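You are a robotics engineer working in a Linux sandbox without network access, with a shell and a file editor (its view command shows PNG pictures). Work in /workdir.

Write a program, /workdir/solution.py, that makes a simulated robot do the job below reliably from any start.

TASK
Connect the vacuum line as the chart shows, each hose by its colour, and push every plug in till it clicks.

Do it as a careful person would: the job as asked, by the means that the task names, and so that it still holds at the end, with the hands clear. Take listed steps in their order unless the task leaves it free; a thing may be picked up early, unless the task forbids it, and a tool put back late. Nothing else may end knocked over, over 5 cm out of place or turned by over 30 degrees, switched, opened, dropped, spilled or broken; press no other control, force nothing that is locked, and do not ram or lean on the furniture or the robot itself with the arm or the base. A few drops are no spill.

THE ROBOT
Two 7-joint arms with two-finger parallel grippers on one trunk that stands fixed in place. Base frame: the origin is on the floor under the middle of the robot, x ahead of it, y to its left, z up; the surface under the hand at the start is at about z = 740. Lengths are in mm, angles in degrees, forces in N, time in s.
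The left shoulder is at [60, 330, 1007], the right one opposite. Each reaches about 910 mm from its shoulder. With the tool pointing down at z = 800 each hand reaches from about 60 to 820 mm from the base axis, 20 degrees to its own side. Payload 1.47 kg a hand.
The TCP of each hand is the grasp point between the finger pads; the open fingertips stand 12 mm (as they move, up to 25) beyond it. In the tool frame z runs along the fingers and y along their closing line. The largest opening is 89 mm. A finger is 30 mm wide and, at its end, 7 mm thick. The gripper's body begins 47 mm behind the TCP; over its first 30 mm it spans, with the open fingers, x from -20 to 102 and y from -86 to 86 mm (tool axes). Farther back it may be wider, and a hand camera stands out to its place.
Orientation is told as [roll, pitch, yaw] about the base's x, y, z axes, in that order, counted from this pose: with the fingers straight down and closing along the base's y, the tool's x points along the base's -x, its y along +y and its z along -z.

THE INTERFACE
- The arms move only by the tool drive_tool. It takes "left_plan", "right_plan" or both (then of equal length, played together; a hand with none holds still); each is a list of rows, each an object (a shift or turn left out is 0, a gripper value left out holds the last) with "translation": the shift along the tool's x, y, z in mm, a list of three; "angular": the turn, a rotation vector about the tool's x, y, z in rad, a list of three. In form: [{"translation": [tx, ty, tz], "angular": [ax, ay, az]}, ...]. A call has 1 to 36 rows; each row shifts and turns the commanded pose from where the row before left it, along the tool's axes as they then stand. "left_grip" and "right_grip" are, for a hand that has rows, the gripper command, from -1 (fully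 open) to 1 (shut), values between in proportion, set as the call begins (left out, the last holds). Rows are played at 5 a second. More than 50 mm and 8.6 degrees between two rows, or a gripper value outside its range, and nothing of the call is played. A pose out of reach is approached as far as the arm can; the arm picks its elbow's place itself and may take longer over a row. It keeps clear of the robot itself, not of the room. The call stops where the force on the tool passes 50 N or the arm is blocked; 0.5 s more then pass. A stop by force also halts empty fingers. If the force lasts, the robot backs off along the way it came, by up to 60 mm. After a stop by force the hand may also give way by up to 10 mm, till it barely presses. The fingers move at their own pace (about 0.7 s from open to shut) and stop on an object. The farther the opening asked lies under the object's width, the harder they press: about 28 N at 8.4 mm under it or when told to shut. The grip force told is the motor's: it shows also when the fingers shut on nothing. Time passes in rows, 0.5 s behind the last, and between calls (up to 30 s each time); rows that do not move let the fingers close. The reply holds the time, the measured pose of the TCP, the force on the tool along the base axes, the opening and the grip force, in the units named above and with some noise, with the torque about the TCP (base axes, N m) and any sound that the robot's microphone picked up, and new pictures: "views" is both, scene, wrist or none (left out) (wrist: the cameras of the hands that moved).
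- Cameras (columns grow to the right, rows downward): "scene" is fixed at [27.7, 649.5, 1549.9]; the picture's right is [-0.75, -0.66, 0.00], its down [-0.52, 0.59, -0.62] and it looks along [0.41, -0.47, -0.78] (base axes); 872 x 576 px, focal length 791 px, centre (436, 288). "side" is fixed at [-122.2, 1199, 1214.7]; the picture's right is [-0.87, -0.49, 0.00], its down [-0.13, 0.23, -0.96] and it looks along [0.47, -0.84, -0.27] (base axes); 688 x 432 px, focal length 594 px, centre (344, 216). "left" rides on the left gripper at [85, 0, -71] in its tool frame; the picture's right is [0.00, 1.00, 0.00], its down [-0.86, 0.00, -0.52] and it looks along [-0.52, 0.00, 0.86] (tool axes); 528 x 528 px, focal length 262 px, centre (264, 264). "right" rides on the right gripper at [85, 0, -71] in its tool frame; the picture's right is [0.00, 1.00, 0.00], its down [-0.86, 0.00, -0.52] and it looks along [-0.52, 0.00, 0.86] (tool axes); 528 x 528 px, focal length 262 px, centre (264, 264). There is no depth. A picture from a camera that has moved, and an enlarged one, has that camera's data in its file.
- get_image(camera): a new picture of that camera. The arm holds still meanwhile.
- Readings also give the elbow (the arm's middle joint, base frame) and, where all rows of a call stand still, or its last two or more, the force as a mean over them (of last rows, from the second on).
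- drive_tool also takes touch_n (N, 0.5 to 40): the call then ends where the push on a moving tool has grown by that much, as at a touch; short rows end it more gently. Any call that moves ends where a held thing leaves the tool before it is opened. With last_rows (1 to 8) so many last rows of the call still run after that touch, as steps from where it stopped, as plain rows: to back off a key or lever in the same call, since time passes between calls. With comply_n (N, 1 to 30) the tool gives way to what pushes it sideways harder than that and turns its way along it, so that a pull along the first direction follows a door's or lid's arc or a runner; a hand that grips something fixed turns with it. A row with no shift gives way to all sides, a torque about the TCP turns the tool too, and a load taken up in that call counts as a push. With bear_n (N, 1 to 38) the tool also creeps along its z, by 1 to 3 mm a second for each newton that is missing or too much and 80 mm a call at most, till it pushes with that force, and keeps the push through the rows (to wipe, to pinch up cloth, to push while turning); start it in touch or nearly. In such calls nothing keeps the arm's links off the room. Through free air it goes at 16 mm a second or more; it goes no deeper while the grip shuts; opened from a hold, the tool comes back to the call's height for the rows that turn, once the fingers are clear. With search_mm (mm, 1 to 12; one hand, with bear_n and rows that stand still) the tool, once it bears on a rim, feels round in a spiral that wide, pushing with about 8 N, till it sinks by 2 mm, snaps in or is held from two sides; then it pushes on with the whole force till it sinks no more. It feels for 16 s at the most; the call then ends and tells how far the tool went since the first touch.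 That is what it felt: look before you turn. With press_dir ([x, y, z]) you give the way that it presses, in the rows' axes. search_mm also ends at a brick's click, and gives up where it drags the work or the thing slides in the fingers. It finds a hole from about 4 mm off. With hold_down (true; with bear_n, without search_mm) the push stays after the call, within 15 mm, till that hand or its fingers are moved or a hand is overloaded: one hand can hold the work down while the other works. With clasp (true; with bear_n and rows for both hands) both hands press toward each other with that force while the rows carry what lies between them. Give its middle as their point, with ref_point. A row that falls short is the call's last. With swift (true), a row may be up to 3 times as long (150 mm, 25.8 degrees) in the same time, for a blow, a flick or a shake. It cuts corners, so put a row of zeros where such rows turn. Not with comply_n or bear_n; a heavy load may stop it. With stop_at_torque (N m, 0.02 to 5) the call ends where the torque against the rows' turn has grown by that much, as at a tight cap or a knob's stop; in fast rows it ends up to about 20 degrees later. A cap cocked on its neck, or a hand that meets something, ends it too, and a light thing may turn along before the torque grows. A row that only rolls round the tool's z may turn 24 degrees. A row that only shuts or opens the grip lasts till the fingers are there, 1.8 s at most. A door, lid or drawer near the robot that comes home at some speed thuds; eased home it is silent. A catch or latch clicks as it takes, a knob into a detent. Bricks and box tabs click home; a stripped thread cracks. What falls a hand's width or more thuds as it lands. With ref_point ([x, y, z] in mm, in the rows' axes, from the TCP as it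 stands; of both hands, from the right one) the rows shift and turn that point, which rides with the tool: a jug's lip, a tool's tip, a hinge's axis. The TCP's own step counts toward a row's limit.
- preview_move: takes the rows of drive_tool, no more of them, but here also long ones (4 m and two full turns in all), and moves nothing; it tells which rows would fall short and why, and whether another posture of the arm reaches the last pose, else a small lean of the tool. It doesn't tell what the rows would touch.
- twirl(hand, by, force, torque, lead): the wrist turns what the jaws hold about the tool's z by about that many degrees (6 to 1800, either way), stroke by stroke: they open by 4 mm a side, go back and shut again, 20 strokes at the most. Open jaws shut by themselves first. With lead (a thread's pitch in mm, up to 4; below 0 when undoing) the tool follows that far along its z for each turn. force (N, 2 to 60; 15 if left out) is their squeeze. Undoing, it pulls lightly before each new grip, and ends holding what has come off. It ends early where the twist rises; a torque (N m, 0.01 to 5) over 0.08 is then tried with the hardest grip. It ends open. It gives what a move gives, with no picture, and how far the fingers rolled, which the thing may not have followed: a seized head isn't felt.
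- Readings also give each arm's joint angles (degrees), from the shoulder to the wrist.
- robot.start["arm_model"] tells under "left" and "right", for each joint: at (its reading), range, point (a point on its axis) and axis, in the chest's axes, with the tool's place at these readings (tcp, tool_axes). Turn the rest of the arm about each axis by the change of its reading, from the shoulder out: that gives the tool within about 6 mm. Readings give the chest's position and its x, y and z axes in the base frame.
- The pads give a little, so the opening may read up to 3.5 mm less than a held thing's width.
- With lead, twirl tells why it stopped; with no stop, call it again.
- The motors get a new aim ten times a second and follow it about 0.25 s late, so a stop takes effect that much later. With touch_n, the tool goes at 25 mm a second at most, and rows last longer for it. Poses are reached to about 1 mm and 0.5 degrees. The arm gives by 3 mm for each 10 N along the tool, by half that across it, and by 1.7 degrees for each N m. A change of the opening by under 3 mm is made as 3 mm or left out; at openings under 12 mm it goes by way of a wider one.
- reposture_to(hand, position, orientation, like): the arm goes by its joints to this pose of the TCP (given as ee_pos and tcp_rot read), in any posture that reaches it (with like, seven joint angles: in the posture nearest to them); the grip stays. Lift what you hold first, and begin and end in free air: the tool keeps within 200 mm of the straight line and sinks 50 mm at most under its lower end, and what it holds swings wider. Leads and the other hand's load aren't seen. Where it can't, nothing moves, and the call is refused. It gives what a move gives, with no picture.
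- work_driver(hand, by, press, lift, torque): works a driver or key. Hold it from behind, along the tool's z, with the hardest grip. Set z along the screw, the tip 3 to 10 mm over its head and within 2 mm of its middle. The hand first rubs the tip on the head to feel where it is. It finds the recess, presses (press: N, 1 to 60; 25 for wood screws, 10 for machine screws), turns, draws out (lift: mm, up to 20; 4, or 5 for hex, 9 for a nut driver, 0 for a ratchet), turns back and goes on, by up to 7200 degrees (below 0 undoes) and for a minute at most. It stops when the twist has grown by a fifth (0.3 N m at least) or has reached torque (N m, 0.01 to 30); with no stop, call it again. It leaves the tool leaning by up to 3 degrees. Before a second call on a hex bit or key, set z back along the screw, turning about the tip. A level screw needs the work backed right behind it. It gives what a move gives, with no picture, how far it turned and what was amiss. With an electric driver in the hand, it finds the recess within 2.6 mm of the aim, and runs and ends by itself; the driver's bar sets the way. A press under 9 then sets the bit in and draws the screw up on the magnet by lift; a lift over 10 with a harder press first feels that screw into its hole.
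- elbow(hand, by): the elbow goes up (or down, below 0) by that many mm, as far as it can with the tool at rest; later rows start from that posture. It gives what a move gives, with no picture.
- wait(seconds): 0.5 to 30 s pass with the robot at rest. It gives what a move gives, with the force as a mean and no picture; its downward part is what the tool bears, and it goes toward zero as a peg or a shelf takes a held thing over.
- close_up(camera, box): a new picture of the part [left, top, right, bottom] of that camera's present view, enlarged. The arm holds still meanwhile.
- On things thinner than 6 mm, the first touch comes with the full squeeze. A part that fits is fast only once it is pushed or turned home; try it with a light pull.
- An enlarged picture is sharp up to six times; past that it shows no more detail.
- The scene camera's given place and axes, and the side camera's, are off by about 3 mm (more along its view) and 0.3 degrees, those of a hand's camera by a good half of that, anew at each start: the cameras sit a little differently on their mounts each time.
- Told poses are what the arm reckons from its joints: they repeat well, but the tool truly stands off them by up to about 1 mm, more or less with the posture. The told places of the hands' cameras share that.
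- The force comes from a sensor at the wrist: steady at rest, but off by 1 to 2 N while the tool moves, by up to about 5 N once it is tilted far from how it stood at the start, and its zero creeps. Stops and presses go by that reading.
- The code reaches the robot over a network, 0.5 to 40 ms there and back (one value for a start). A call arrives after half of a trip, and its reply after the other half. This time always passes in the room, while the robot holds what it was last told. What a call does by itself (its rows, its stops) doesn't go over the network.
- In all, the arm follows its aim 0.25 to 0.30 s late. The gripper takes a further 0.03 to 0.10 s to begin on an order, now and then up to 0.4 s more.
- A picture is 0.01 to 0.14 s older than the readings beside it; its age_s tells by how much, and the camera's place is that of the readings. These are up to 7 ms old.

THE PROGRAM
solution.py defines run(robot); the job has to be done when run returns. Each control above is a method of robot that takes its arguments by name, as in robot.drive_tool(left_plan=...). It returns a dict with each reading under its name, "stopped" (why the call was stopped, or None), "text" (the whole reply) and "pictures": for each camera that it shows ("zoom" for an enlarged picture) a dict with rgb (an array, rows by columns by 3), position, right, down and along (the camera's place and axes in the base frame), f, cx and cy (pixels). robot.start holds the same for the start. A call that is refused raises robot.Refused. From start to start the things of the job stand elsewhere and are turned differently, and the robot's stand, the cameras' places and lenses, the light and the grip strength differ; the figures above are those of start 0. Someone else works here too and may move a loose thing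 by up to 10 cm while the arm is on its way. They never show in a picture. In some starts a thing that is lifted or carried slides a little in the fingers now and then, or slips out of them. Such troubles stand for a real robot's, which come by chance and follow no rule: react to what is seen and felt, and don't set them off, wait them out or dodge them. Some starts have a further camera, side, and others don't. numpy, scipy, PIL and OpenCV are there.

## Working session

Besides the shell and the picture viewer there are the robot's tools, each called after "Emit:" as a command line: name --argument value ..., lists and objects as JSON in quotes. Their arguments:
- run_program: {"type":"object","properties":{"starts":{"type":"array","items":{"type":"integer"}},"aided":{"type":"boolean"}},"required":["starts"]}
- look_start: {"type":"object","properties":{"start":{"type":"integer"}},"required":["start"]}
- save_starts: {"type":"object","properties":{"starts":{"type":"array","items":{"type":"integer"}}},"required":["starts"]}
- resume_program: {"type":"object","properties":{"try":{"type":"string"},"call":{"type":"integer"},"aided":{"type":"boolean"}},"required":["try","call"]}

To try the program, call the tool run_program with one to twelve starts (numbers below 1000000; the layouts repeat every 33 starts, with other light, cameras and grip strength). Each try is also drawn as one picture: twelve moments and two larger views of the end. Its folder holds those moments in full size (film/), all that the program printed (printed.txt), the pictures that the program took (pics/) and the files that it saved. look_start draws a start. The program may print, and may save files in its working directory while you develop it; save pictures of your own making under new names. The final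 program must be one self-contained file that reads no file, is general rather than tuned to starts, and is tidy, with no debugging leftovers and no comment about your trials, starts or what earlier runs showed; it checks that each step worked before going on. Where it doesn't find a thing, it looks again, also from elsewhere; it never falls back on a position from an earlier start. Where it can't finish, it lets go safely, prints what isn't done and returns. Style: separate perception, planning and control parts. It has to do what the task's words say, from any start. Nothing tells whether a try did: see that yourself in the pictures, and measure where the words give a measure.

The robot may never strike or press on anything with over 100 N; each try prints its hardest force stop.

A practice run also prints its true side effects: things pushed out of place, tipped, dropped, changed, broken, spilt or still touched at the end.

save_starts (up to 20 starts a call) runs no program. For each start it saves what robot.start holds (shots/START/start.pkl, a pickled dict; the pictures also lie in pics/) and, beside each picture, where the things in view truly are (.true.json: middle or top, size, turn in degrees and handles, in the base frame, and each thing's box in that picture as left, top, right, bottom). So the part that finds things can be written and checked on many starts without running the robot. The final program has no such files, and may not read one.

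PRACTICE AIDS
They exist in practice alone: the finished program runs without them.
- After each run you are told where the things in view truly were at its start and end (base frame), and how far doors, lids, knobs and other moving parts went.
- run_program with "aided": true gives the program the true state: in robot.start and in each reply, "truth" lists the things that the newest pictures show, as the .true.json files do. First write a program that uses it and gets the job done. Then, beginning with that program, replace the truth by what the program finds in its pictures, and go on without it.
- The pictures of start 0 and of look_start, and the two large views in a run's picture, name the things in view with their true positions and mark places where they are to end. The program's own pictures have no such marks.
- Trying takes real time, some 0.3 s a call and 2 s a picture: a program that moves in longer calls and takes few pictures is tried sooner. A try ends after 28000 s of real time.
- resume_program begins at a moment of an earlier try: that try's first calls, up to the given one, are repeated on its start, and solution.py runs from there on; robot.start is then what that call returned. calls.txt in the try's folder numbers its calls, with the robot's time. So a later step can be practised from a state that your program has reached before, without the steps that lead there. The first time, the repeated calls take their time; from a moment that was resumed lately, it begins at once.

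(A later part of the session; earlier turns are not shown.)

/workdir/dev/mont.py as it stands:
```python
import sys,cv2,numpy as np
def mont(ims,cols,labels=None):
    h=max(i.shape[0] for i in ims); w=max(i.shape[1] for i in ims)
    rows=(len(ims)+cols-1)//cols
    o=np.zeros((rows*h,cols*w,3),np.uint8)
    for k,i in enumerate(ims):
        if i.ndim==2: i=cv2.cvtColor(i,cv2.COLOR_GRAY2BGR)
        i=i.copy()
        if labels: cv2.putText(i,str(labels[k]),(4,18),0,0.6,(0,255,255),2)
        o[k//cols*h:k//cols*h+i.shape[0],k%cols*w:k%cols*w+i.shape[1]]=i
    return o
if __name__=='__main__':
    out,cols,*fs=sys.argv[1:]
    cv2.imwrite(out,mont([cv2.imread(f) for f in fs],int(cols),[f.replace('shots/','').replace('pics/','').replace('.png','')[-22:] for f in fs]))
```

```bash
cd /workdir; cat > dev/ortho0.py <<'E'
import pickle,numpy as np,cv2,sys
sys.path.insert(0,'dev')
from mont import mont
def proj(c,P):
    d=P-c['position']; z=d@c['along']
    return np.stack([c['cx']+c['f']*(d@c['right'])/z,c['cy']+c['f']*(d@c['down'])/z],-1)
ims=[]
for s in range(36):
    st=pickle.load(open(f'shots/{s}/start.pkl','rb'))
    c=st['pictures']['scene']
    ims.append(cv2.resize(c['rgb'][...,::-1],(580,384),interpolation=cv2.INTER_AREA))
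    print(s,list(st['pictures']),st['left_ee_pos'],st['left_tcp_rot'],st['right_ee_pos'],st['right_tcp_rot'],st['pictures']['left']['f'],st['pictures']['right']['f'],st['pictures']['left']['rgb'].shape,c['position'],c['f'])
cv2.imwrite('view/a.png',mont(ims[6:21],3,range(6,21)))
cv2.imwrite('view/b.png',mont(ims[21:36],3,range(21,36)))
E
python3 dev/ortho0.py
```

```text
0 ['scene', 'right', 'left', 'side'] [457.5, 385.8, 1068.3] [0.0, 0.0, 0.1] [388.4, -50.0, 1082.9] [0.0, 0.0, 0.0] 262.4 262.4 (528, 528, 3) [  27.7  649.5 1549.9] 791.3
1 ['scene', 'right', 'left', 'side'] [455.5, 79.8, 1048.4] [0.0, 0.1, 0.0] [366.6, -281.9, 1123.0] [-0.1, 0.1, 0.1] 262.4 262.4 (528, 528, 3) [ -42.3  738.4 1200.3] 724.2
2 ['scene', 'right', 'left', 'side'] [391.3, 246.7, 1101.4] [-0.1, 0.1, 0.0] [479.0, -125.0, 1032.9] [0.0, 0.1, 0.0] 262.4 262.4 (528, 528, 3) [ -11.1  918.1 1161.9] 791.3
3 ['scene', 'right', 'left', 'side'] [441.0, 140.5, 1044.0] [0.0, 0.0, 0.0] [378.7, -265.6, 1109.1] [0.0, 0.0, -0.1] 262.4 262.4 (528, 528, 3) [   5.8  649.8 1200.8] 672.4
4 ['scene', 'right', 'left', 'side'] [411.9, 211.8, 1131.2] [0.0, -0.1, 0.0] [438.2, -147.2, 1067.2] [0.0, -0.1, 0.1] 262.4 262.4 (528, 528, 3) [ -53.   784.2 1277.2] 791.3
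5 ['scene', 'right', 'left', 'side'] [433.3, 162.6, 1058.5] [0.0, 0.0, 0.1] [419.9, -194.6, 1077.5] [0.0, 0.0, 0.0] 262.4 262.4 (528, 528, 3) [ 159.   753.5 1135.4] 767.2
6 ['scene', 'right', 'left', 'side'] [359.6, 155.7, 1139.3] [0.0, 0.0, 0.0] [405.2, -224.6, 1095.8] [0.0, 0.0, -0.1] 262.4 262.4 (528, 528, 3) [ 119.   788.1 1300.6] 708.3
7 ['scene', 'right', 'left', 'side'] [404.7, 281.6, 1055.9] [0.0, 0.0, 0.0] [385.4, -69.1, 1115.3] [-0.1, 0.0, 0.0] 262.4 262.4 (528, 528, 3) [ -66.9  862.5 1164.2] 766.4
8 ['scene', 'right', 'left', 'side'] [318.6, 33.4, 1150.6] [0.0, 0.0, 0.1] [337.9, -316.3, 1143.0] [0.0, 0.0, 0.0] 262.4 262.4 (528, 528, 3) [ 142.3  770.5 1183. ] 640.9
9 ['scene', 'right', 'left', 'side'] [452.1, 99.1, 1054.3] [0.0, -0.1, 0.0] [408.3, -216.3, 1099.1] [0.1, 0.1, 0.0] 262.4 262.4 (528, 528, 3) [ 127.1  739.1 1157.3] 757.6
10 ['scene', 'right', 'left', 'side'] [370.1, 277.5, 1100.8] [0.0, 0.1, -0.1] [385.8, -70.1, 1131.9] [0.1, 0.0, -0.2] 262.4 262.4 (528, 528, 3) [ -17.1  739.1 1398.8] 738.4
11 ['scene', 'right', 'left', 'side'] [369.1, 131.0, 1118.0] [0.0, 0.0, 0.0] [357.1, -160.0, 1107.8] [0.0, 0.0, 0.1] 262.4 262.4 (528, 528, 3) [ 165.2  833.1 1102.3] 770.1
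12 ['scene', 'right', 'left', 'side'] [338.2, 197.7, 1110.8] [0.0, 0.0, 0.1] [367.0, -137.1, 1096.3] [0.0, 0.0, 0.0] 262.4 262.4 (528, 528, 3) [  93.6  909.5 1127. ] 673.2
13 ['scene', 'right', 'left', 'side'] [437.9, 150.2, 1054.1] [0.0, 0.0, -0.1] [433.2, -251.3, 1096.8] [0.0, -0.1, -0.1] 262.4 262.4 (528, 528, 3) [ 109.1  730.6 1268. ] 776.4
14 ['scene', 'right', 'left', 'side'] [370.0, 127.5, 1092.7] [0.0, 0.0, 0.0] [365.6, -140.6, 1084.2] [-0.1, -0.1, 0.0] 262.4 262.4 (528, 528, 3) [ 329.5  780.9 1418.9] 601.5
15 ['scene', 'right', 'left', 'side'] [418.4, 197.9, 1117.3] [0.0, 0.0, 0.1] [369.7, -128.6, 1092.1] [0.0, 0.0, 0.0] 262.4 262.4 (528, 528, 3) [ -23.3  751.6 1210.3] 791.3
16 ['scene', 'right', 'left', 'side'] [321.6, 223.0, 1132.7] [0.0, -0.1, -0.1] [450.2, -105.7, 1055.5] [0.0, 0.0, 0.0] 262.4 262.4 (528, 528, 3) [ 188.7  812.1 1458. ] 583.2
17 ['scene', 'right', 'left', 'side'] [357.4, 160.3, 1089.0] [0.0, 0.0, 0.0] [371.9, -120.7, 1079.7] [0.0, 0.1, 0.0] 262.4 262.4 (528, 528, 3) [  16.9  819.3 1147.3] 666.0
18 ['scene', 'right', 'left', 'side'] [418.2, 198.2, 1061.2] [0.0, 0.0, -0.1] [360.9, -151.4, 1100.2] [0.0, -0.1, 0.0] 262.4 262.4 (528, 528, 3) [ 698.8  -30.1 1926.7] 726.0
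19 ['scene', 'right', 'left', 'side'] [445.3, 124.9, 1060.0] [-0.1, 0.0, -0.1] [336.0, -619.9, 1096.5] [0.0, 0.0, 0.0] 262.4 262.4 (528, 528, 3) [ 493.6 -548.3 2293.9] 791.3
20 ['scene', 'right', 'left', 'side'] [430.4, 171.1, 1034.8] [0.0, 0.0, 0.0] [355.9, -163.8, 1091.0] [0.1, 0.0, -0.1] 262.4 262.4 (528, 528, 3) [ -12.   698.6 1163.5] 731.8
21 ['scene', 'right', 'left', 'side'] [333.0, 205.8, 1129.0] [0.0, 0.0, -0.1] [377.2, -107.2, 1124.6] [0.0, 0.0, -0.1] 262.4 262.4 (528, 528, 3) [ 385.9  986.5 1116.3] 713.3
22 ['scene', 'right', 'left', 'side'] [371.6, 123.5, 1115.5] [0.0, 0.0, -0.1] [418.5, -197.4, 1062.1] [0.0, 0.0, 0.0] 262.4 262.4 (528, 528, 3) [ -28.3  744.1 1226.5] 659.4
23 ['scene', 'right', 'left', 'side'] [434.3, 159.9, 1039.4] [0.0, 0.0, 0.0] [423.0, -188.3, 1044.2] [0.0, -0.1, 0.1] 262.4 262.4 (528, 528, 3) [ 206.8   86.3 1823.9] 475.8
24 ['scene', 'right', 'left', 'side'] [372.0, 121.8, 1120.5] [-0.1, 0.0, 0.1] [328.8, -212.6, 1149.4] [0.0, 0.0, 0.0] 262.4 262.4 (528, 528, 3) [ 674.9  -19.9 1892.2] 503.5
25 ['scene', 'right', 'left', 'side'] [461.9, 26.4, 1127.0] [-0.1, 0.0, 0.0] [414.0, -347.7, 1048.5] [0.0, 0.0, 0.0] 262.4 262.4 (528, 528, 3) [ 174.2 -170.4 1851.6] 631.6
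26 ['scene', 'right', 'left', 'side'] [439.3, 145.7, 1054.5] [0.0, 0.0, 0.0] [433.8, -160.4, 1051.1] [-0.3, 0.0, 0.3] 262.4 262.4 (528, 528, 3) [ -35.3   13.9 1491.1] 360.3
27 ['scene', 'right', 'left', 'side'] [414.6, 205.6, 1074.4] [0.0, 0.0, 0.0] [425.3, -182.9, 1077.8] [0.0, 0.0, -0.1] 262.4 262.4 (528, 528, 3) [ 289.   777.  1419.3] 690.7
28 ['scene', 'right', 'left', 'side'] [384.2, 76.8, 1075.0] [0.0, 0.0, 0.0] [404.5, -224.6, 1070.0] [0.0, 0.0, 0.0] 262.4 262.4 (528, 528, 3) [ 125.3  757.5 1149.2] 767.4
29 ['scene', 'right', 'left', 'side'] [318.4, 38.6, 1151.1] [0.0, -0.1, 0.1] [413.8, -297.8, 1052.3] [0.0, -0.1, 0.1] 262.4 262.4 (528, 528, 3) [ 147.   719.2 1251.7] 750.3
30 ['scene', 'right', 'left', 'side'] [370.5, 126.0, 1086.4] [0.0, 0.0, 0.0] [411.6, -268.1, 1038.6] [0.1, 0.1, -0.1] 262.4 262.4 (528, 528, 3) [ 118.8  707.4 1081.4] 696.5
31 ['scene', 'right', 'left', 'side'] [363.5, 145.5, 1128.0] [0.0, 0.0, -0.1] [354.4, -166.9, 1128.8] [-0.1, -0.1, 0.0] 262.4 262.4 (528, 528, 3) [ 121.   772.3 1131.6] 726.1
32 ['scene', 'right', 'left', 'side'] [432.9, 164.6, 1057.9] [-0.1, -0.1, 0.0] [406.3, -222.7, 1096.4] [0.0, 0.0, 0.0] 262.4 262.4 (528, 528, 3) [ 147.  1019.8 1559. ] 791.3
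33 ['scene', 'right', 'left', 'side'] [445.3, 295.4, 1050.7] [0.0, -0.1, 0.0] [381.8, -85.2, 1107.4] [0.0, 0.0, -0.1] 262.4 262.4 (528, 528, 3) [ 115.2  915.2 1196. ] 791.3
34 ['scene', 'right', 'left', 'side'] [378.9, 99.1, 1095.2] [0.0, 0.0, 0.1] [381.8, -315.4, 1086.2] [0.0, -0.1, 0.0] 262.4 262.4 (528, 528, 3) [  -2.5  748.7 1230.6] 725.3
35 ['scene', 'right', 'left', 'side'] [328.4, 213.3, 1136.0] [0.0, 0.0, -0.1] [376.6, -107.2, 1069.9] [-0.1, 0.0, -0.1] 262.4 262.4 (528, 528, 3) [  11.9  911.2 1225.8] 781.9
```

View /workdir/view/a.png

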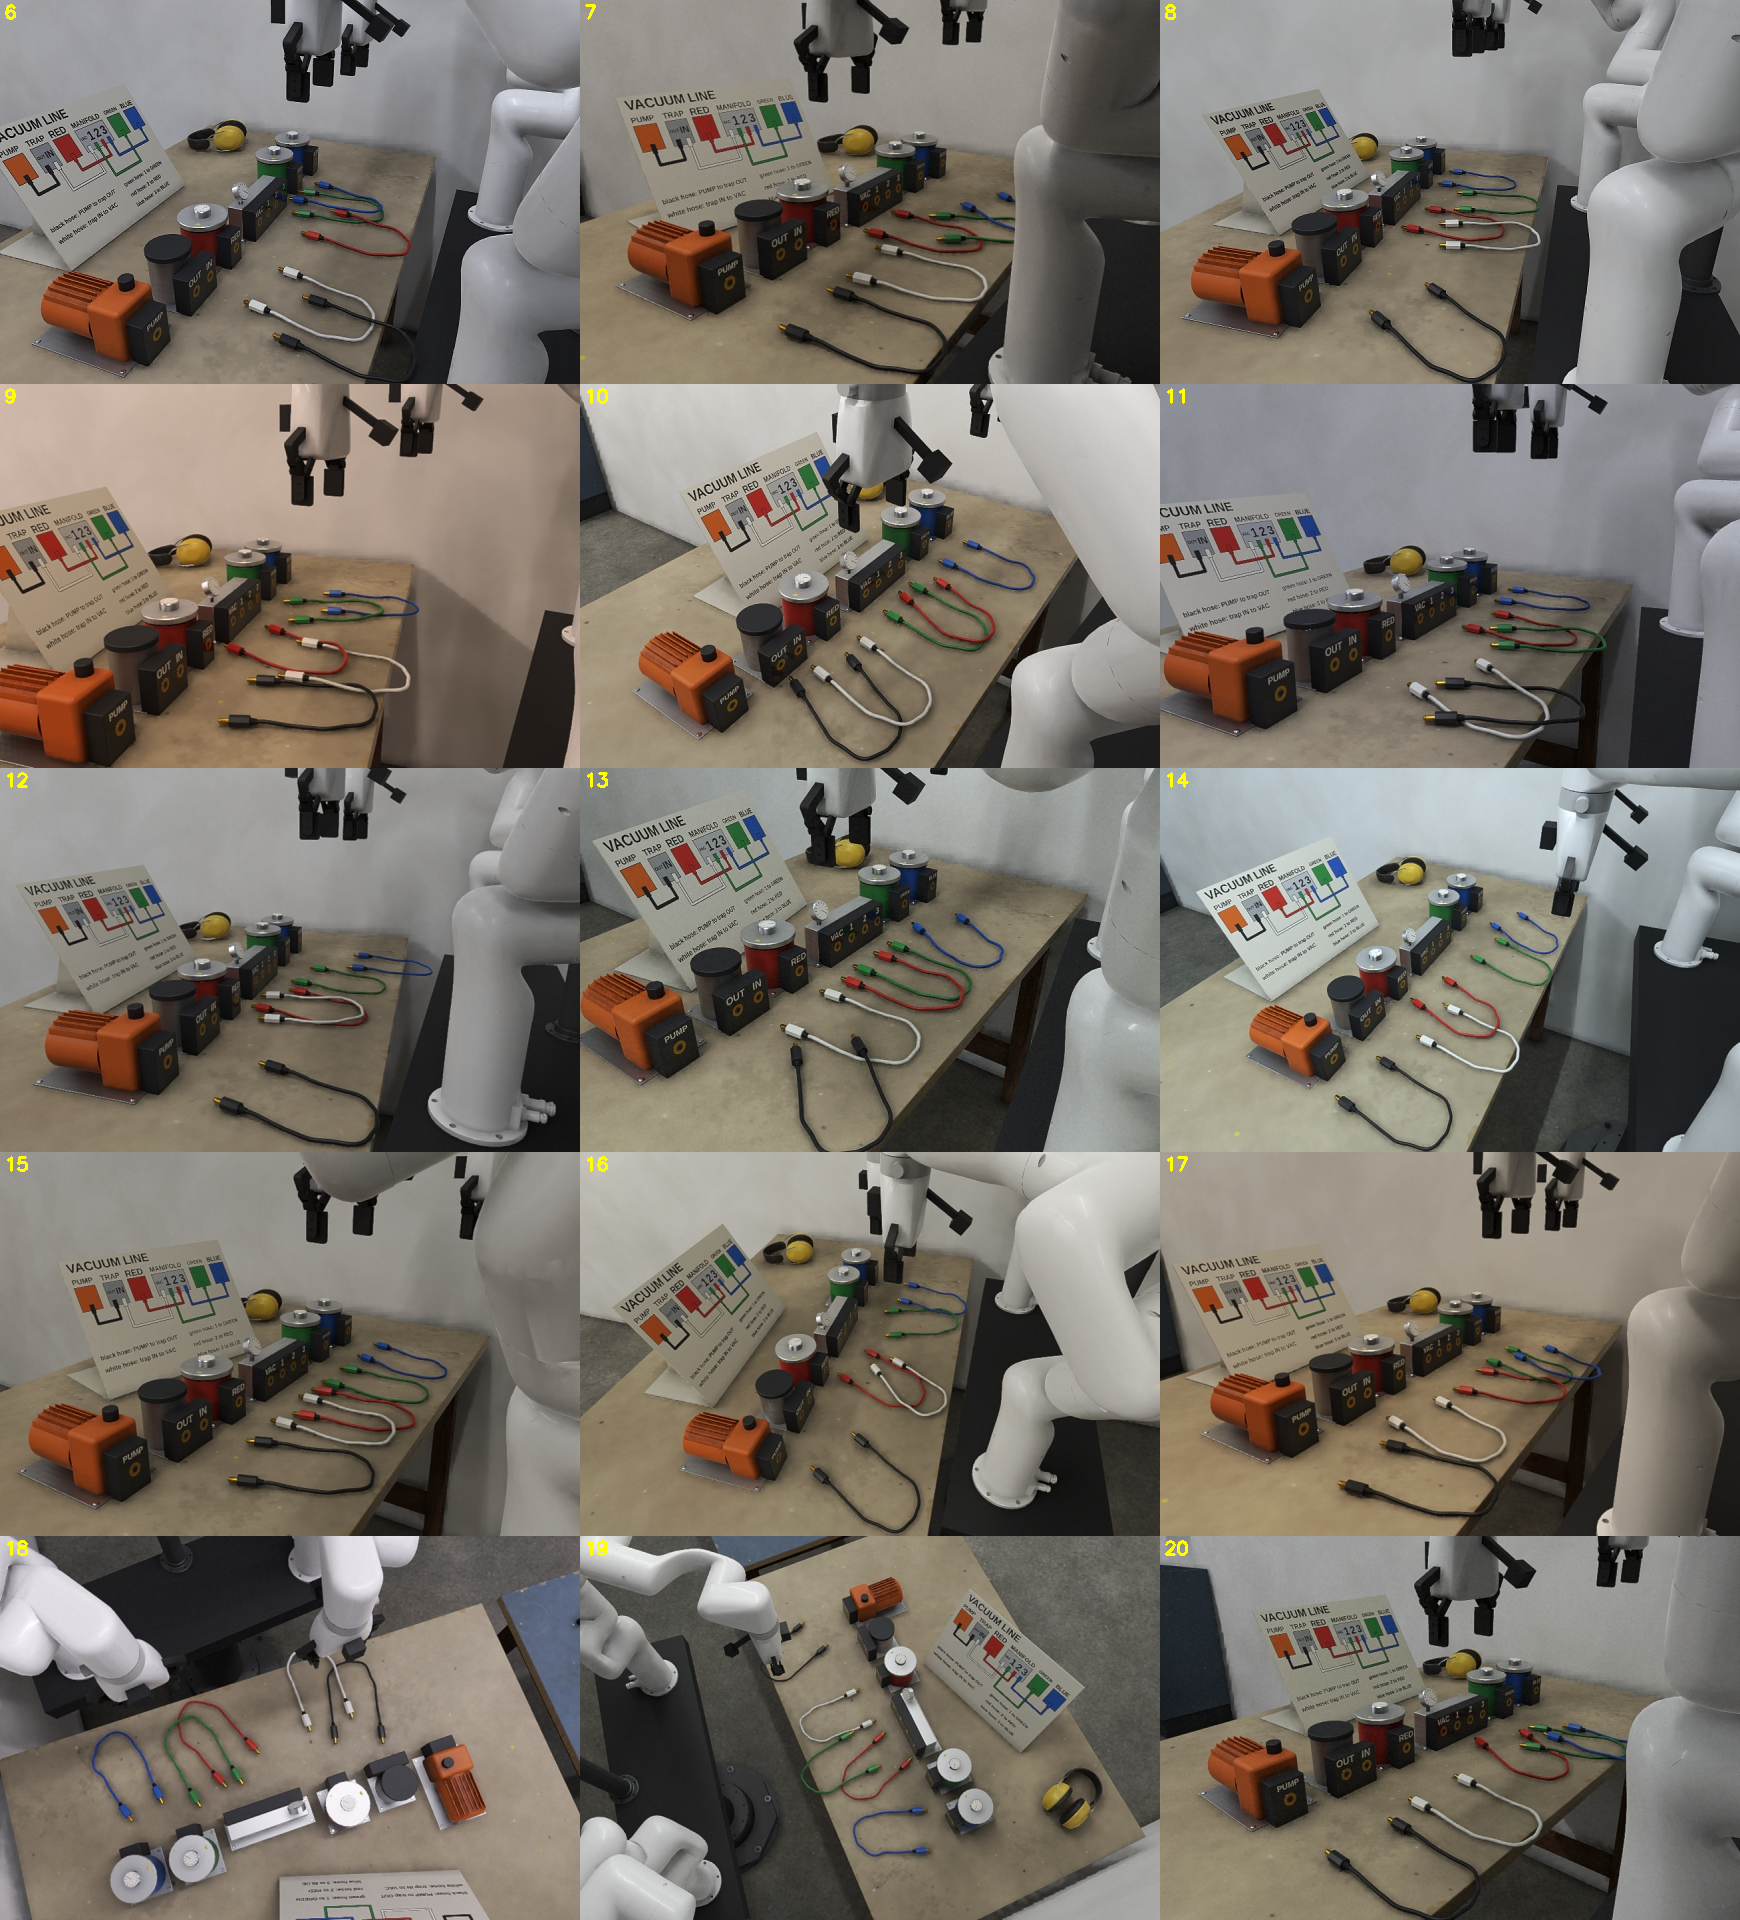

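View /workdir/view/b.png

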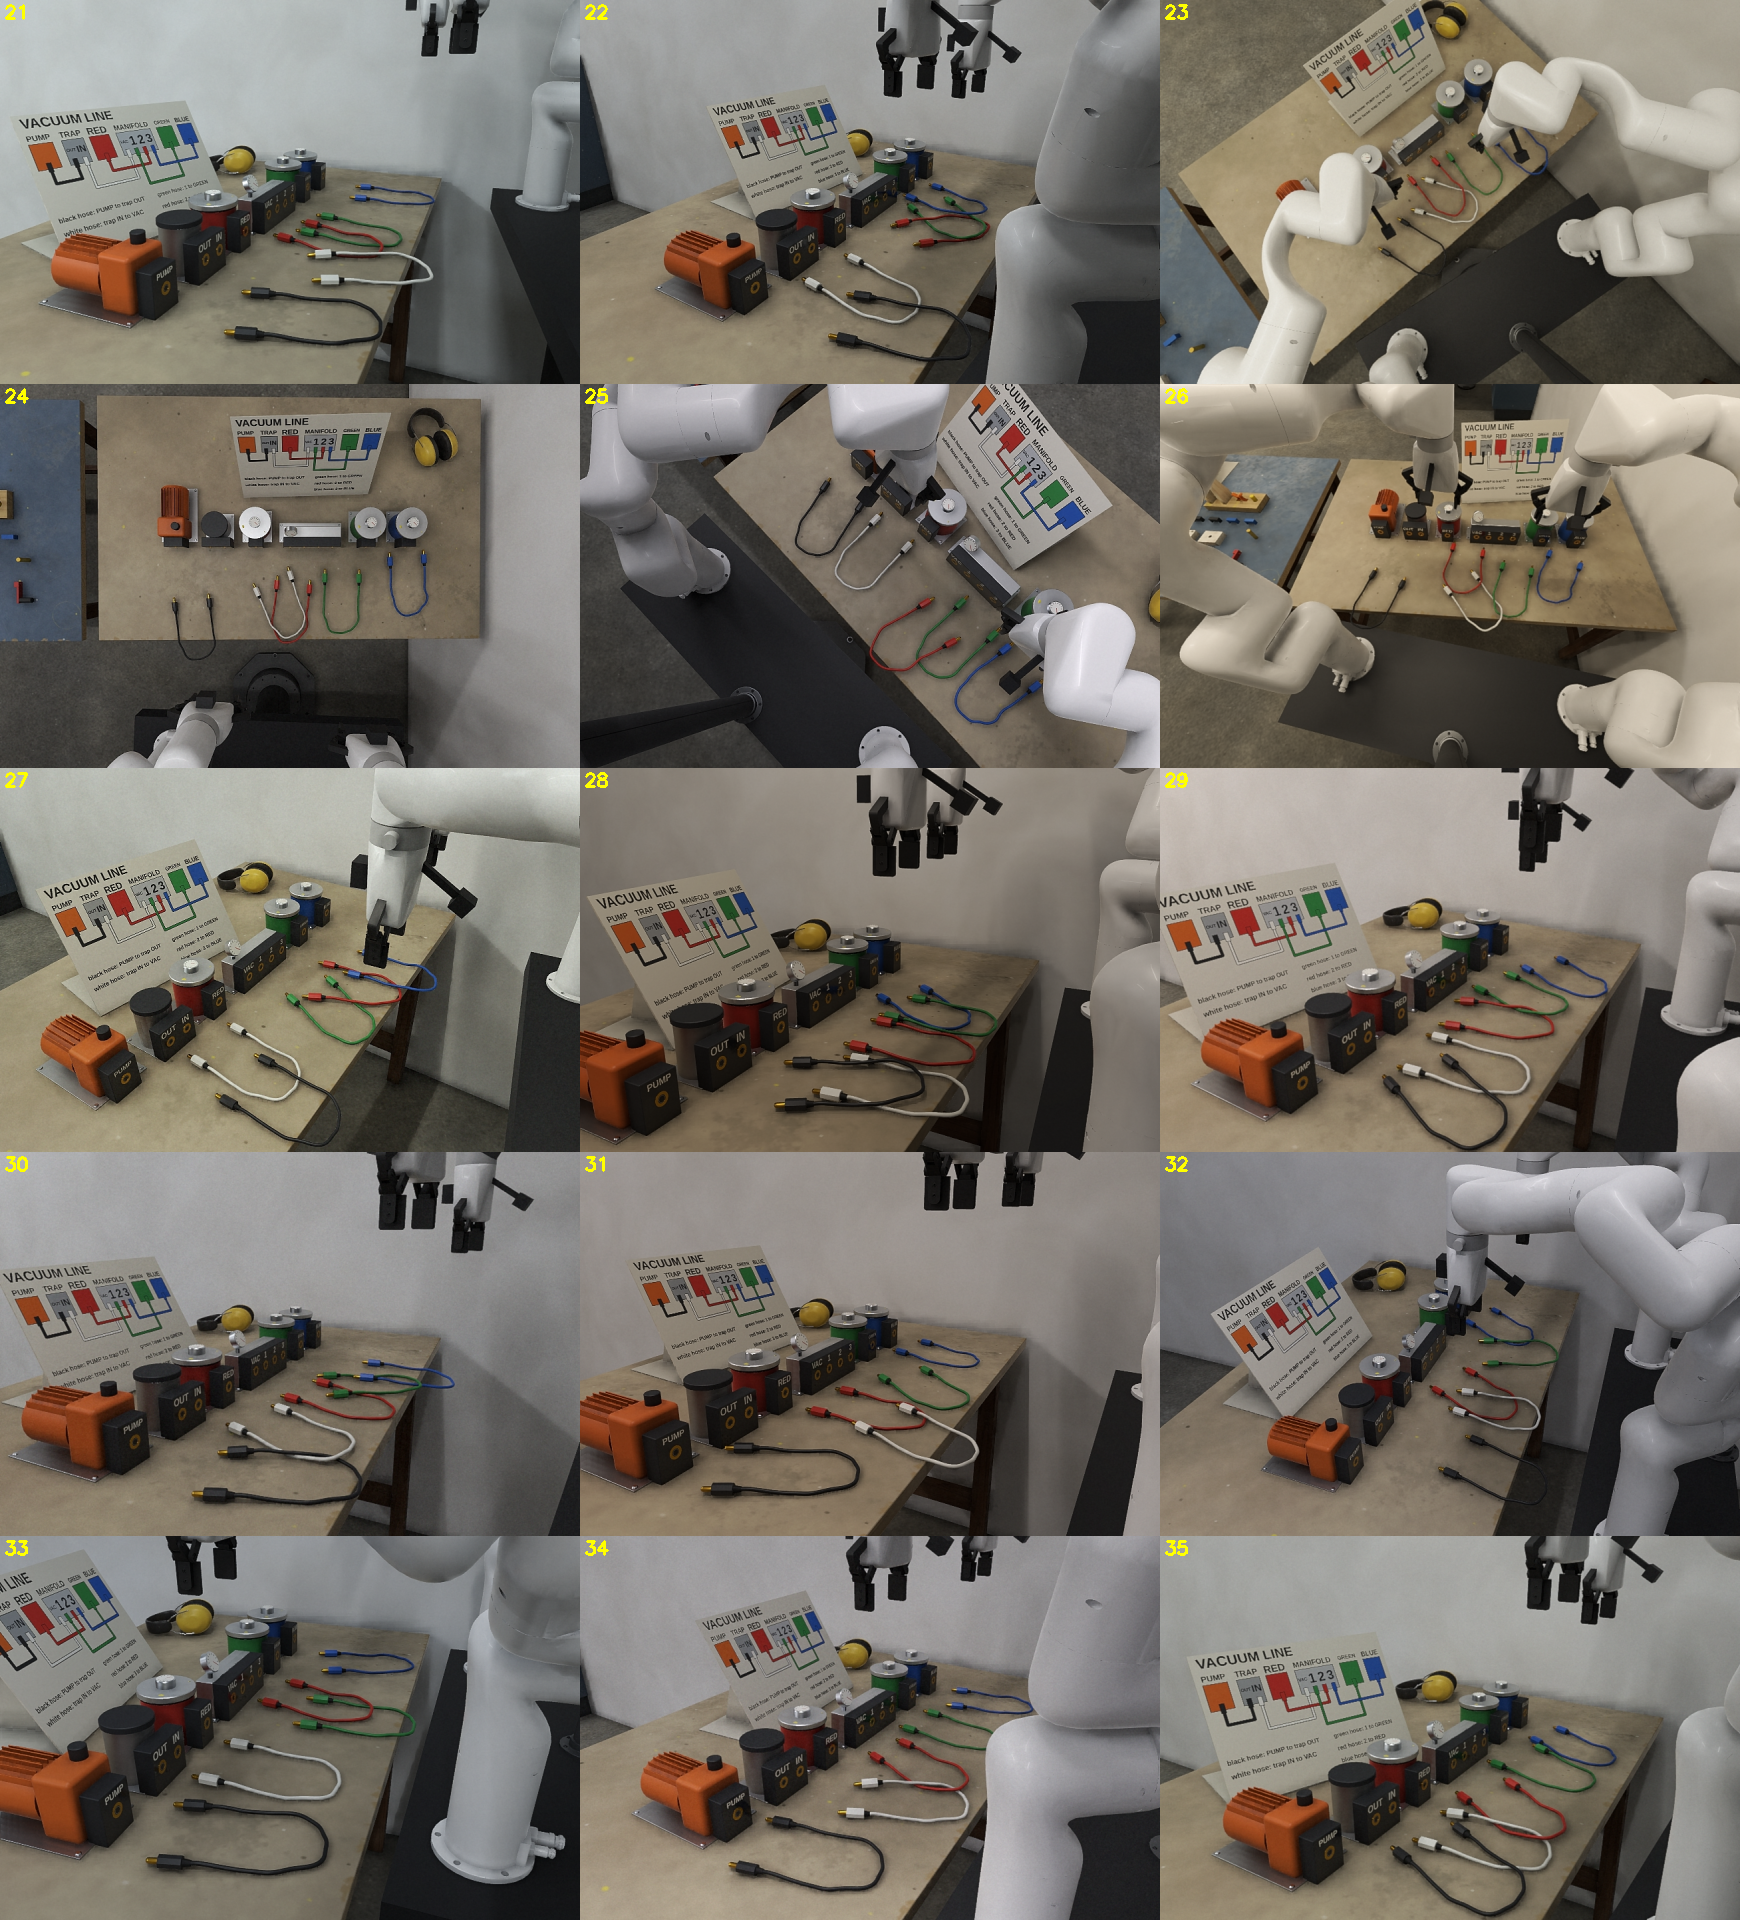

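```bash
cd /workdir; cat > dev/stats.py <<'E'
import json,glob,numpy as np
for s in range(36):
    P={}
    names=set()
    for f in glob.glob(f'shots/{s}/pics/*.true.json'):
        for t in json.load(open(f))['things']:
            names.add(t['name'])
            if 'plug' in t['name']: P[(t['name'][:3],tuple(t['centre']))]=t
    print(s,len(P),' '.join(f"{k[0]}({k[1][0]:.0f},{k[1][1]:.0f},{t.get('yaw',0)+90:.0f}{'' if t['tilt']==90 else ',t%d'%t['tilt']})" for k,t in sorted(P.items(),key=lambda k:-k[0][1][1])), sorted({k[1][2] for k in P}), [n for n in names if 'hose' not in n])
E
python3 dev/stats.py
cat > solution.py <<'E'
import numpy as np, pickle, time, os
from scipy.spatial.transform import Rotation as Rot
R0=np.diag([-1.,1,-1])
def rpy(r): return Rot.from_euler('xyz',r,degrees=True).as_matrix()@R0
class A:
    def __init__(s,robot): s.r=robot; s.last=robot.start
    def pose(s,h): return np.array(s.last[h+'_ee_pos'],float),rpy(s.last[h+'_tcp_rot'])
    def go(s,h,p,rot,grip=None,step=40,**kw):
        p0,Ra=s.pose(h); Rb=rpy(rot); p=np.array(p,float)
        rv=Rot.from_matrix(Ra.T@Rb).as_rotvec()
        n=max(1,int(np.ceil(max(np.linalg.norm(p-p0)/step,np.degrees(np.linalg.norm(rv))/8))))
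        rows=[];R=Ra
        for i in range(n):
            rows.append(dict(translation=(R.T@(p-p0)/n).tolist(),angular=(rv/n).tolist())); R=R@Rot.from_rotvec(rv/n).as_matrix()
        a={h+'_plan':rows}
        if grip is not None: a[h+'_grip']=grip
        s.last=s.r.drive_tool(**a,**kw)
        print('go',h,p,rot,'->',s.last['time'],s.last[h+'_ee_pos'],s.last[h+'_tcp_rot'],s.last[h+'_wrist_force'],s.last[h+'_gripper_width'],s.last[h+'_finger_force'],s.last['stopped'])
        return s.last
def run(robot):
    a=A(robot)
    print([x for x in dir(robot) if x[0]!='_'])
    r=a.go('left',[430,330,900],[0,-20,0],views='wrist'); print(r['text']); print(r.keys()); print(r.get('truth'))
    r=robot.close_up(camera='left',box=[132,132,396,396]); print(r['text']); print(r.keys()); print({k:(v if k!='rgb' else v.shape) for k,v in r['pictures']['zoom'].items()})
    r=robot.close_up(camera='left',box=[0,0,528,528]); print({k:(v if k!='rgb' else v.shape) for k,v in r['pictures']['zoom'].items()})
    r=robot.close_up(camera='left',box=[0,200,528,400]); print({k:(v if k!='rgb' else v.shape) for k,v in r['pictures']['zoom'].items()})
    r=robot.get_image(camera='left'); print(r['text']); print(r.keys())
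    a.go('left',[480,300,810],[0,-15,0],views='wrist')
    robot.close_up(camera='left',box=[176,230,352,406])
    a.go('left',[455,317,800],[0,0,0],grip=0.1,views='wrist')
    robot.close_up(camera='left',box=[220,240,308,328])
    a.go('left',[455,317,800],[0,0,90],views='wrist')
    robot.close_up(camera='left',box=[200,220,328,348])
    a.go('left',[455,317,800],[0,0,0])
    a.go('left',[400,260,770],[0,0,0],grip=1)
    r=a.go('left',[400,260,740],[0,0,0],step=2,touch_n=3); print(r['text'])
    a.go('left',[400,260,770],[0,0,0],grip=0.6)
    r=a.go('left',[400,260,740],[0,0,0],step=2,touch_n=3)
    a.go('left',[400,260,770],[0,0,0],grip=0.2)
    r=a.go('left',[400,260,740],[0,0,0],step=2,touch_n=3)
    r=robot.wait(seconds=1); print(r['text'])
    a.go('left',[400,400,950],[0,0,0])
    a.go('right',[560,0,1000],[0,-35,0],views='both')
    robot.close_up(camera='right',box=[132,132,396,396])
E
```

```text
0 10 bla(418,497,14) bla(447,385,14) whi(458,317,1) whi(460,201,1) gre(373,92,6) red(473,27,-9) gre(385,-23,5) red(456,-85,-10) blu(401,-186,20) blu(442,-295,20) [749.0] []
1 10 bla(438,377,16) bla(470,265,16) whi(381,179,28) whi(410,85,35,t86) red(451,-12,-20) red(431,-102,-12) gre(459,-172,-4) gre(451,-288,-4) blu(420,-365,16) blu(452,-476,16) [744.0, 745.0] []
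2 10 bla(482,380,-15) whi(469,331,9) bla(448,264,-19,t89) whi(487,226,15,t86) red(508,165,-22) red(462,58,-22) gre(535,-6,-7) gre(497,-144,-18) blu(529,-184,-22) blu(510,-289,-17) [745.0, 746.0] []
3 10 bla(483,340,20) bla(523,232,20) whi(544,69,6) red(660,21,-21) whi(556,-46,6) red(618,-88,-21) gre(644,-153,2) blu(564,-223,43,t86) gre(657,-269,2) blu(632,-361,27) [753.0, 754.0] []
4 10 bla(304,445,43) bla(383,361,43) whi(433,295,12) whi(458,182,10) red(441,134,-2) red(431,18,-5) gre(450,-50,-12) blu(507,-131,0) gre(427,-171,-15,t86) blu(512,-247,2) [758.0] []
5 10 bla(658,331,2) bla(662,215,2) whi(649,157,5) red(690,93,-16) whi(675,50,7) red(645,-21,-23) gre(681,-78,7) gre(689,-150,23) blu(750,-276,-25) blu(696,-378,-28) [756.0] []
6 10 bla(347,260,-7) whi(430,206,-7) bla(341,150,-6,t87) whi(416,91,-7) red(427,-55,-4) gre(484,-139,9) red(402,-180,-8,t87) blu(520,-198,-8,t82) gre(513,-252,10) blu(493,-309,-7) [756.0, 758.0] []
7 10 bla(358,445,6) bla(370,330,6) whi(374,274,11) whi(396,160,11) red(459,113,6) gre(327,50,35,t88) red(471,-2,6) gre(397,-43,34) blu(374,-124,-27,t87) blu(336,-237,-28) [752.0] []
8 10 bla(403,272,-32) bla(342,173,-32) whi(358,9,12) red(466,-44,-4) whi(389,-92,15,t88) red(449,-161,-2) gre(379,-181,11) gre(401,-295,11) blu(473,-348,0) blu(473,-464,0) [756.0, 757.0] []
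9 10 bla(504,241,27) bla(534,125,25) whi(498,91,10,t86) red(646,53,-9) whi(538,-40,7) red(627,-61,-9) gre(608,-132,36) blu(571,-213,25) gre(676,-226,36) blu(618,-319,24) [744.0, 745.0] []
10 10 bla(478,358,-17) whi(468,307,-5) bla(445,247,-17) whi(458,192,-5) gre(470,94,-3) red(488,26,-17) gre(490,-23,-3) red(458,-73,-12) blu(493,-152,1) blu(495,-268,1) [750.0] []
11 10 bla(400,249,17,t87) whi(467,183,-31) bla(427,142,19) whi(403,59,-41,t86) gre(395,-46,14) red(480,-114,-13) gre(425,-138,20,t89) red(451,-228,-10) blu(473,-335,-1) blu(471,-451,-1) [758.0] []
12 10 bla(375,453,-7) bla(361,337,-7) whi(441,175,14,t89) red(481,133,-2) whi(492,60,14,t89) red(444,16,-5) gre(463,-45,-3) gre(457,-161,-3) blu(367,-207,6) blu(380,-322,6) [752.0] []
13 10 bla(477,241,-52) whi(512,194,-3) bla(402,180,-44,t89) whi(508,77,-3) red(495,24,-8) gre(496,-25,-9) red(483,-90,-7) gre(476,-139,-10) blu(469,-237,-39) blu(397,-328,-39) [748.0, 749.0] []
14 10 bla(679,435,-13) bla(652,322,-13) whi(599,236,-10) red(667,134,-22) whi(579,122,-10) red(626,27,-22) gre(586,-94,-20) gre(547,-203,-20) blu(589,-280,-34) blu(524,-376,-34) [745.0] []
15 10 bla(491,316,35) bla(557,221,35) whi(578,147,16) red(569,96,26) whi(612,36,15) red(616,-11,24) gre(626,-53,11) gre(650,-144,20) blu(666,-227,-6) blu(688,-325,1) [748.0] []
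16 10 bla(414,443,-26) bla(363,338,-26) red(460,175,-22) whi(397,119,-43) whi(348,76,-21) red(424,63,-18) gre(385,-33,24) gre(422,-145,23) blu(398,-207,-12,t86) blu(398,-310,-5) [758.0, 759.0] []
17 10 bla(429,459,12) bla(454,346,13) whi(504,285,-12) whi(480,171,-12) red(474,99,14) red(487,-16,14) gre(501,-74,-17,t86) blu(466,-147,-24) gre(502,-181,-12) blu(424,-244,-21) [750.0, 751.0] []
18 10 bla(564,285,-18) whi(475,239,-6,t88) bla(516,178,-19) whi(461,128,-5) red(460,-20,18) gre(512,-82,8) red(503,-125,17) gre(520,-196,9) blu(474,-273,2) blu(483,-358,14) [757.0] []
19 10 bla(536,375,27) bla(589,272,27) whi(638,97,9) whi(655,-18,9) gre(580,-37,15) red(675,-72,26) gre(629,-161,8,t87) red(726,-176,27) blu(716,-321,-14) blu(689,-434,-14) [741.0, 742.0] []
20 10 bla(478,379,-1) bla(475,263,-1) whi(498,197,-1) whi(495,81,-1) red(578,-73,-23) gre(486,-129,22) red(534,-180,-23) blu(479,-207,-8,t89) gre(531,-232,22) blu(472,-286,8) [742.0] []
21 10 bla(597,450,9) bla(615,335,9) whi(516,260,16) whi(548,158,17,t87) red(642,92,-19) gre(602,48,-12) red(605,-7,-17) gre(581,-67,-11) blu(525,-240,0) blu(525,-356,0) [745.0, 746.0] []
22 10 bla(333,340,21) whi(479,266,-2) bla(383,239,21,t87) whi(474,150,-2) red(395,1,53) red(491,-45,59,t86) gre(517,-136,-29,t91) blu(558,-192,-7) gre(465,-238,-30,t87) blu(543,-306,-6) [757.0, 758.0] []
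23 10 bla(359,241,27) bla(412,138,27) whi(419,77,42) red(525,41,9) whi(494,-9,41) red(541,-64,10) gre(528,-118,4) gre(536,-234,4) blu(494,-287,9) blu(513,-401,9) [751.0] []
24 10 bla(546,339,9) bla(564,225,9) whi(608,68,26,t89) red(635,1,-2) whi(669,-43,20) red(626,-110,-2) gre(666,-160,2) gre(670,-276,2) blu(732,-379,7) blu(747,-494,7) [756.0] []
25 10 bla(453,275,13) bla(479,162,13) whi(480,104,1) whi(483,-12,1) red(404,-152,-15) gre(469,-218,-3) red(374,-269,-19,t87) gre(463,-334,-3) blu(460,-380,-10) blu(440,-494,-10) [754.0] []
26 10 bla(351,379,-9) bla(334,264,-9) red(530,119,-3) whi(341,102,46) whi(420,17,44) red(523,3,-1) gre(480,-77,-9,t88) gre(477,-181,-6) blu(574,-246,-18) blu(538,-356,-18) [748.0] []
27 10 bla(629,339,-7) whi(735,282,-10) bla(617,221,-10,t86) whi(715,167,-10) gre(652,26,-29) red(611,-4,17,t87) gre(597,-80,-32) blu(558,-130,0,t88) red(631,-144,5) blu(557,-238,2) [756.0, 757.0] []
28 10 bla(479,226,25,t88) whi(446,181,4) bla(535,115,20,t87) whi(452,67,5) red(474,24,-1) red(473,-93,-1) gre(469,-122,-4) blu(521,-208,-34) gre(449,-236,-5,t87) blu(453,-301,-37) [749.0, 750.0] []
29 10 bla(515,137,-32) whi(503,89,0) bla(455,37,-31,t87) whi(505,-28,1) red(502,-79,8) red(516,-189,10,t86) gre(508,-256,-25) gre(466,-363,-24) blu(444,-418,-35) blu(377,-513,-35) [757.0] []
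30 10 bla(523,340,34) bla(579,239,36,t86) whi(637,176,-5) whi(629,61,-4) red(649,5,1) gre(585,-73,48,t88) red(650,-111,1) gre(667,-162,42) blu(592,-201,21) blu(632,-315,19) [742.0, 743.0] []
31 10 bla(596,369,30) bla(654,269,30) whi(524,105,-15) red(631,92,5) whi(493,-8,-15,t89) red(641,-24,5) gre(608,-127,-31) gre(549,-227,-30) blu(666,-326,-10) blu(646,-440,-10) [740.0] []
32 10 bla(426,271,-10) bla(406,157,-10) whi(476,76,-7) red(555,17,-23) whi(483,-4,8,t88) red(502,-91,-21) gre(459,-148,22) gre(505,-258,18,t88) blu(587,-339,-28) blu(534,-442,-27) [740.0] []
33 10 bla(418,497,14) bla(447,384,14) whi(458,317,1) whi(460,201,1) gre(373,92,6) red(473,27,-9) gre(385,-23,5) red(456,-85,-10) blu(401,-186,20) blu(441,-295,20) [751.0] []
34 10 bla(438,377,16) bla(470,265,16) whi(381,179,28) whi(410,85,35,t86) red(451,-12,-20) red(431,-102,-12) gre(459,-172,-4) gre(451,-288,-4) blu(420,-365,16) blu(452,-476,16) [743.0, 744.0] []
35 10 bla(482,380,-15) whi(469,331,9) bla(448,264,-19,t89) whi(487,226,15,t86) red(508,165,-22) red(462,58,-22) gre(535,-6,-7) gre(497,-144,-18) blu(529,-184,-22) blu(510,-289,-17) [742.0, 743.0] []
```

Emit:
run_program --starts '[0]' --aided true

```text
start 0: the program ran to its end; ended at 21 s after 22 calls; force stops 0; side effects: none; picture: runs/003_start0/film.png
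truly, at the start (base frame, mm): black hose middle [317.0, 411.0, 744.0]; black hose plug middle [418.0, 497.0, 749.0], turned -76.0 degrees; black hose plug middle [447.0, 385.0, 749.0], turned -76.0 degrees; white hose middle [340.0, 257.0, 744.0]; white hose plug middle [458.0, 317.0, 749.0], turned -89.0 degrees; white hose plug middle [460.0, 201.0, 749.0], turned -89.0 degrees; red hose middle [347.0, -8.0, 746.0]; red hose plug middle [473.0, 27.0, 749.0], turned -99.0 degrees; red hose plug middle [456.0, -85.0, 749.0], turned -100.0 degrees; green hose middle [260.0, 23.0, 744.0]; green hose plug middle [373.0, 92.0, 749.0], turned -84.0 degrees; green hose plug middle [385.0, -23.0, 749.0], turned -85.0 degrees; blue hose middle [310.0, -282.0, 744.0]; blue hose plug middle [401.0, -186.0, 749.0], turned -70.0 degrees; blue hose plug middle [442.0, -295.0, 749.0], turned -70.0 degrees
truly, at the end (base frame, mm): black hose middle [317.0, 411.0, 744.0]; black hose plug middle [418.0, 497.0, 749.0], turned -76.0 degrees; black hose plug middle [447.0, 385.0, 749.0], turned -76.0 degrees; white hose middle [340.0, 257.0, 744.0]; white hose plug middle [458.0, 317.0, 749.0], turned -89.0 degrees; white hose plug middle [460.0, 201.0, 749.0], turned -89.0 degrees; red hose middle [347.0, -8.0, 746.0]; red hose plug middle [473.0, 27.0, 749.0], turned -99.0 degrees; red hose plug middle [456.0, -85.0, 749.0], turned -100.0 degrees; green hose middle [260.0, 23.0, 744.0]; green hose plug middle [373.0, 92.0, 749.0], turned -84.0 degrees; green hose plug middle [385.0, -23.0, 749.0], turned -85.0 degrees; blue hose middle [310.0, -282.0, 744.0]; blue hose plug middle [401.0, -186.0, 749.0], turned -70.0 degrees; blue hose plug middle [442.0, -295.0, 749.0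], turned -70.0 degrees; hose chart middle [843.0, 145.0, 873.0], turned -80.0 degrees
t_gripper_width: 0.0
left_finger_force: 23.0
left_joint angles: [-76.1, -88.2, 89.4, 146.7, 88.5, 88.9, 137.2]
left_elbow: [41.0, 33.1, 1017.1]
right_ee_pos: [388.4, -50.0, 1082.9]
right_tcp_rot: [0.0, 0.0, 0.0]
right_wrist_force: [0.4, -0.5, -0.1]
right_torque: [0.08, 0.05, 0.0]
right_gripper_width: 88.8
right_finger_force: 0.0
right_joint angles: [36.6, -9.1, 3.5, 107.8, 0.6, 81.3, -140.0]
right_elbow: [62.0, -324.1, 1305.2]
left joints allow a turn about the tool's z of: [310.0, -30.0]
chest position: [0.1, -0.1, 1007.1]
chest axes: [[1.0, 0.0, 0.0], [0.0, 1.0, 0.0], [0.0, 0.0, 1.0]]
stopped in row 5 (left hand): the force on the tool changed by as much as was asked; the commanded pose now lies on the row's line, as far along as the tool got
go left [400. 260. 770.] [0, 0, 0] -> 11.7 [400.6, 259.7, 769.9] [0.0, 0.0, 0.0] [-0.1, 0.0, 0.0] 18.0 0.0 None
go left [400. 260. 740.] [0, 0, 0] -> 13.0 [400.8, 259.7, 766.0] [0.0, 0.1, 0.0] [-0.2, 0.1, 0.2] 18.0 0.1 stopped in row 4 (left hand): the force on the tool changed by as much as was asked; the commanded pose now lies on the row's line, as far along as the tool got
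go left [400. 260. 770.] [0, 0, 0] -> 14.3 [399.0, 260.0, 769.2] [0.0, 0.1, 0.0] [0.0, 0.0, 0.0] 36.0 0.1 None
go left [400. 260. 740.] [0, 0, 0] -> 15.8 [399.5, 260.9, 764.8] [0.0, 0.1, 0.0] [-0.1, 0.2, 0.2] 36.0 0.0 stopped in row 5 (left hand): the force on the tool changed by as much as was asked; the commanded pose now lies on the row's line, as far along as the tool got
time: 17.2
left_ee_pos: [399.6, 260.8, 764.8]
left_tcp_rot: [0.0, 0.1, 0.0]
left_wrist_force: [0.0, 0.0, 0.0]
left_mean force: [-0.1, 0.11, 0.07]
left_torque: [-0.01, -0.01, 0.0]
left_gripper_width: 36.0
left_finger_force: 0.0
left_joint angles: [-76.0, -87.6, 89.5, 146.8, 88.2, 88.3, 137.2]
left_elbow: [39.9, 33.2, 1020.1]
right_ee_pos: [388.4, -50.0, 1082.9]
right_tcp_rot: [0.0, 0.0, 0.0]
right_wrist_force: [0.4, -0.6, -0.1]
right_mean force: [0.4, -0.54, -0.11]
right_torque: [0.1, 0.06, -0.01]
right_gripper_width: 88.8
right_finger_force: 0.1
right_joint angles: [36.6, -9.1, 3.5, 107.8, 0.6, 81.3, -140.0]
right_elbow: [62.0, -324.1, 1305.2]
chest position: [0.1, -0.1, 1007.1]
chest axes: [[1.0, 0.0, 0.0], [0.0, 1.0, 0.0], [0.0, 0.0, 1.0]]
go left [400. 400. 950.] [0, 0, 0] -> 19.8 [399.4, 398.6, 950.4] [0.0, -0.2, 0.0] [-0.1, 0.2, -0.1] 36.0 0.0 None
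go right [ 560.    0. 1000.] [0, -35, 0] -> 21.4 [560.2, 0.1, 999.4] [-0.1, -35.0, 0.1] [0.4, -0.2, -0.3] 88.8 0.1 None
```

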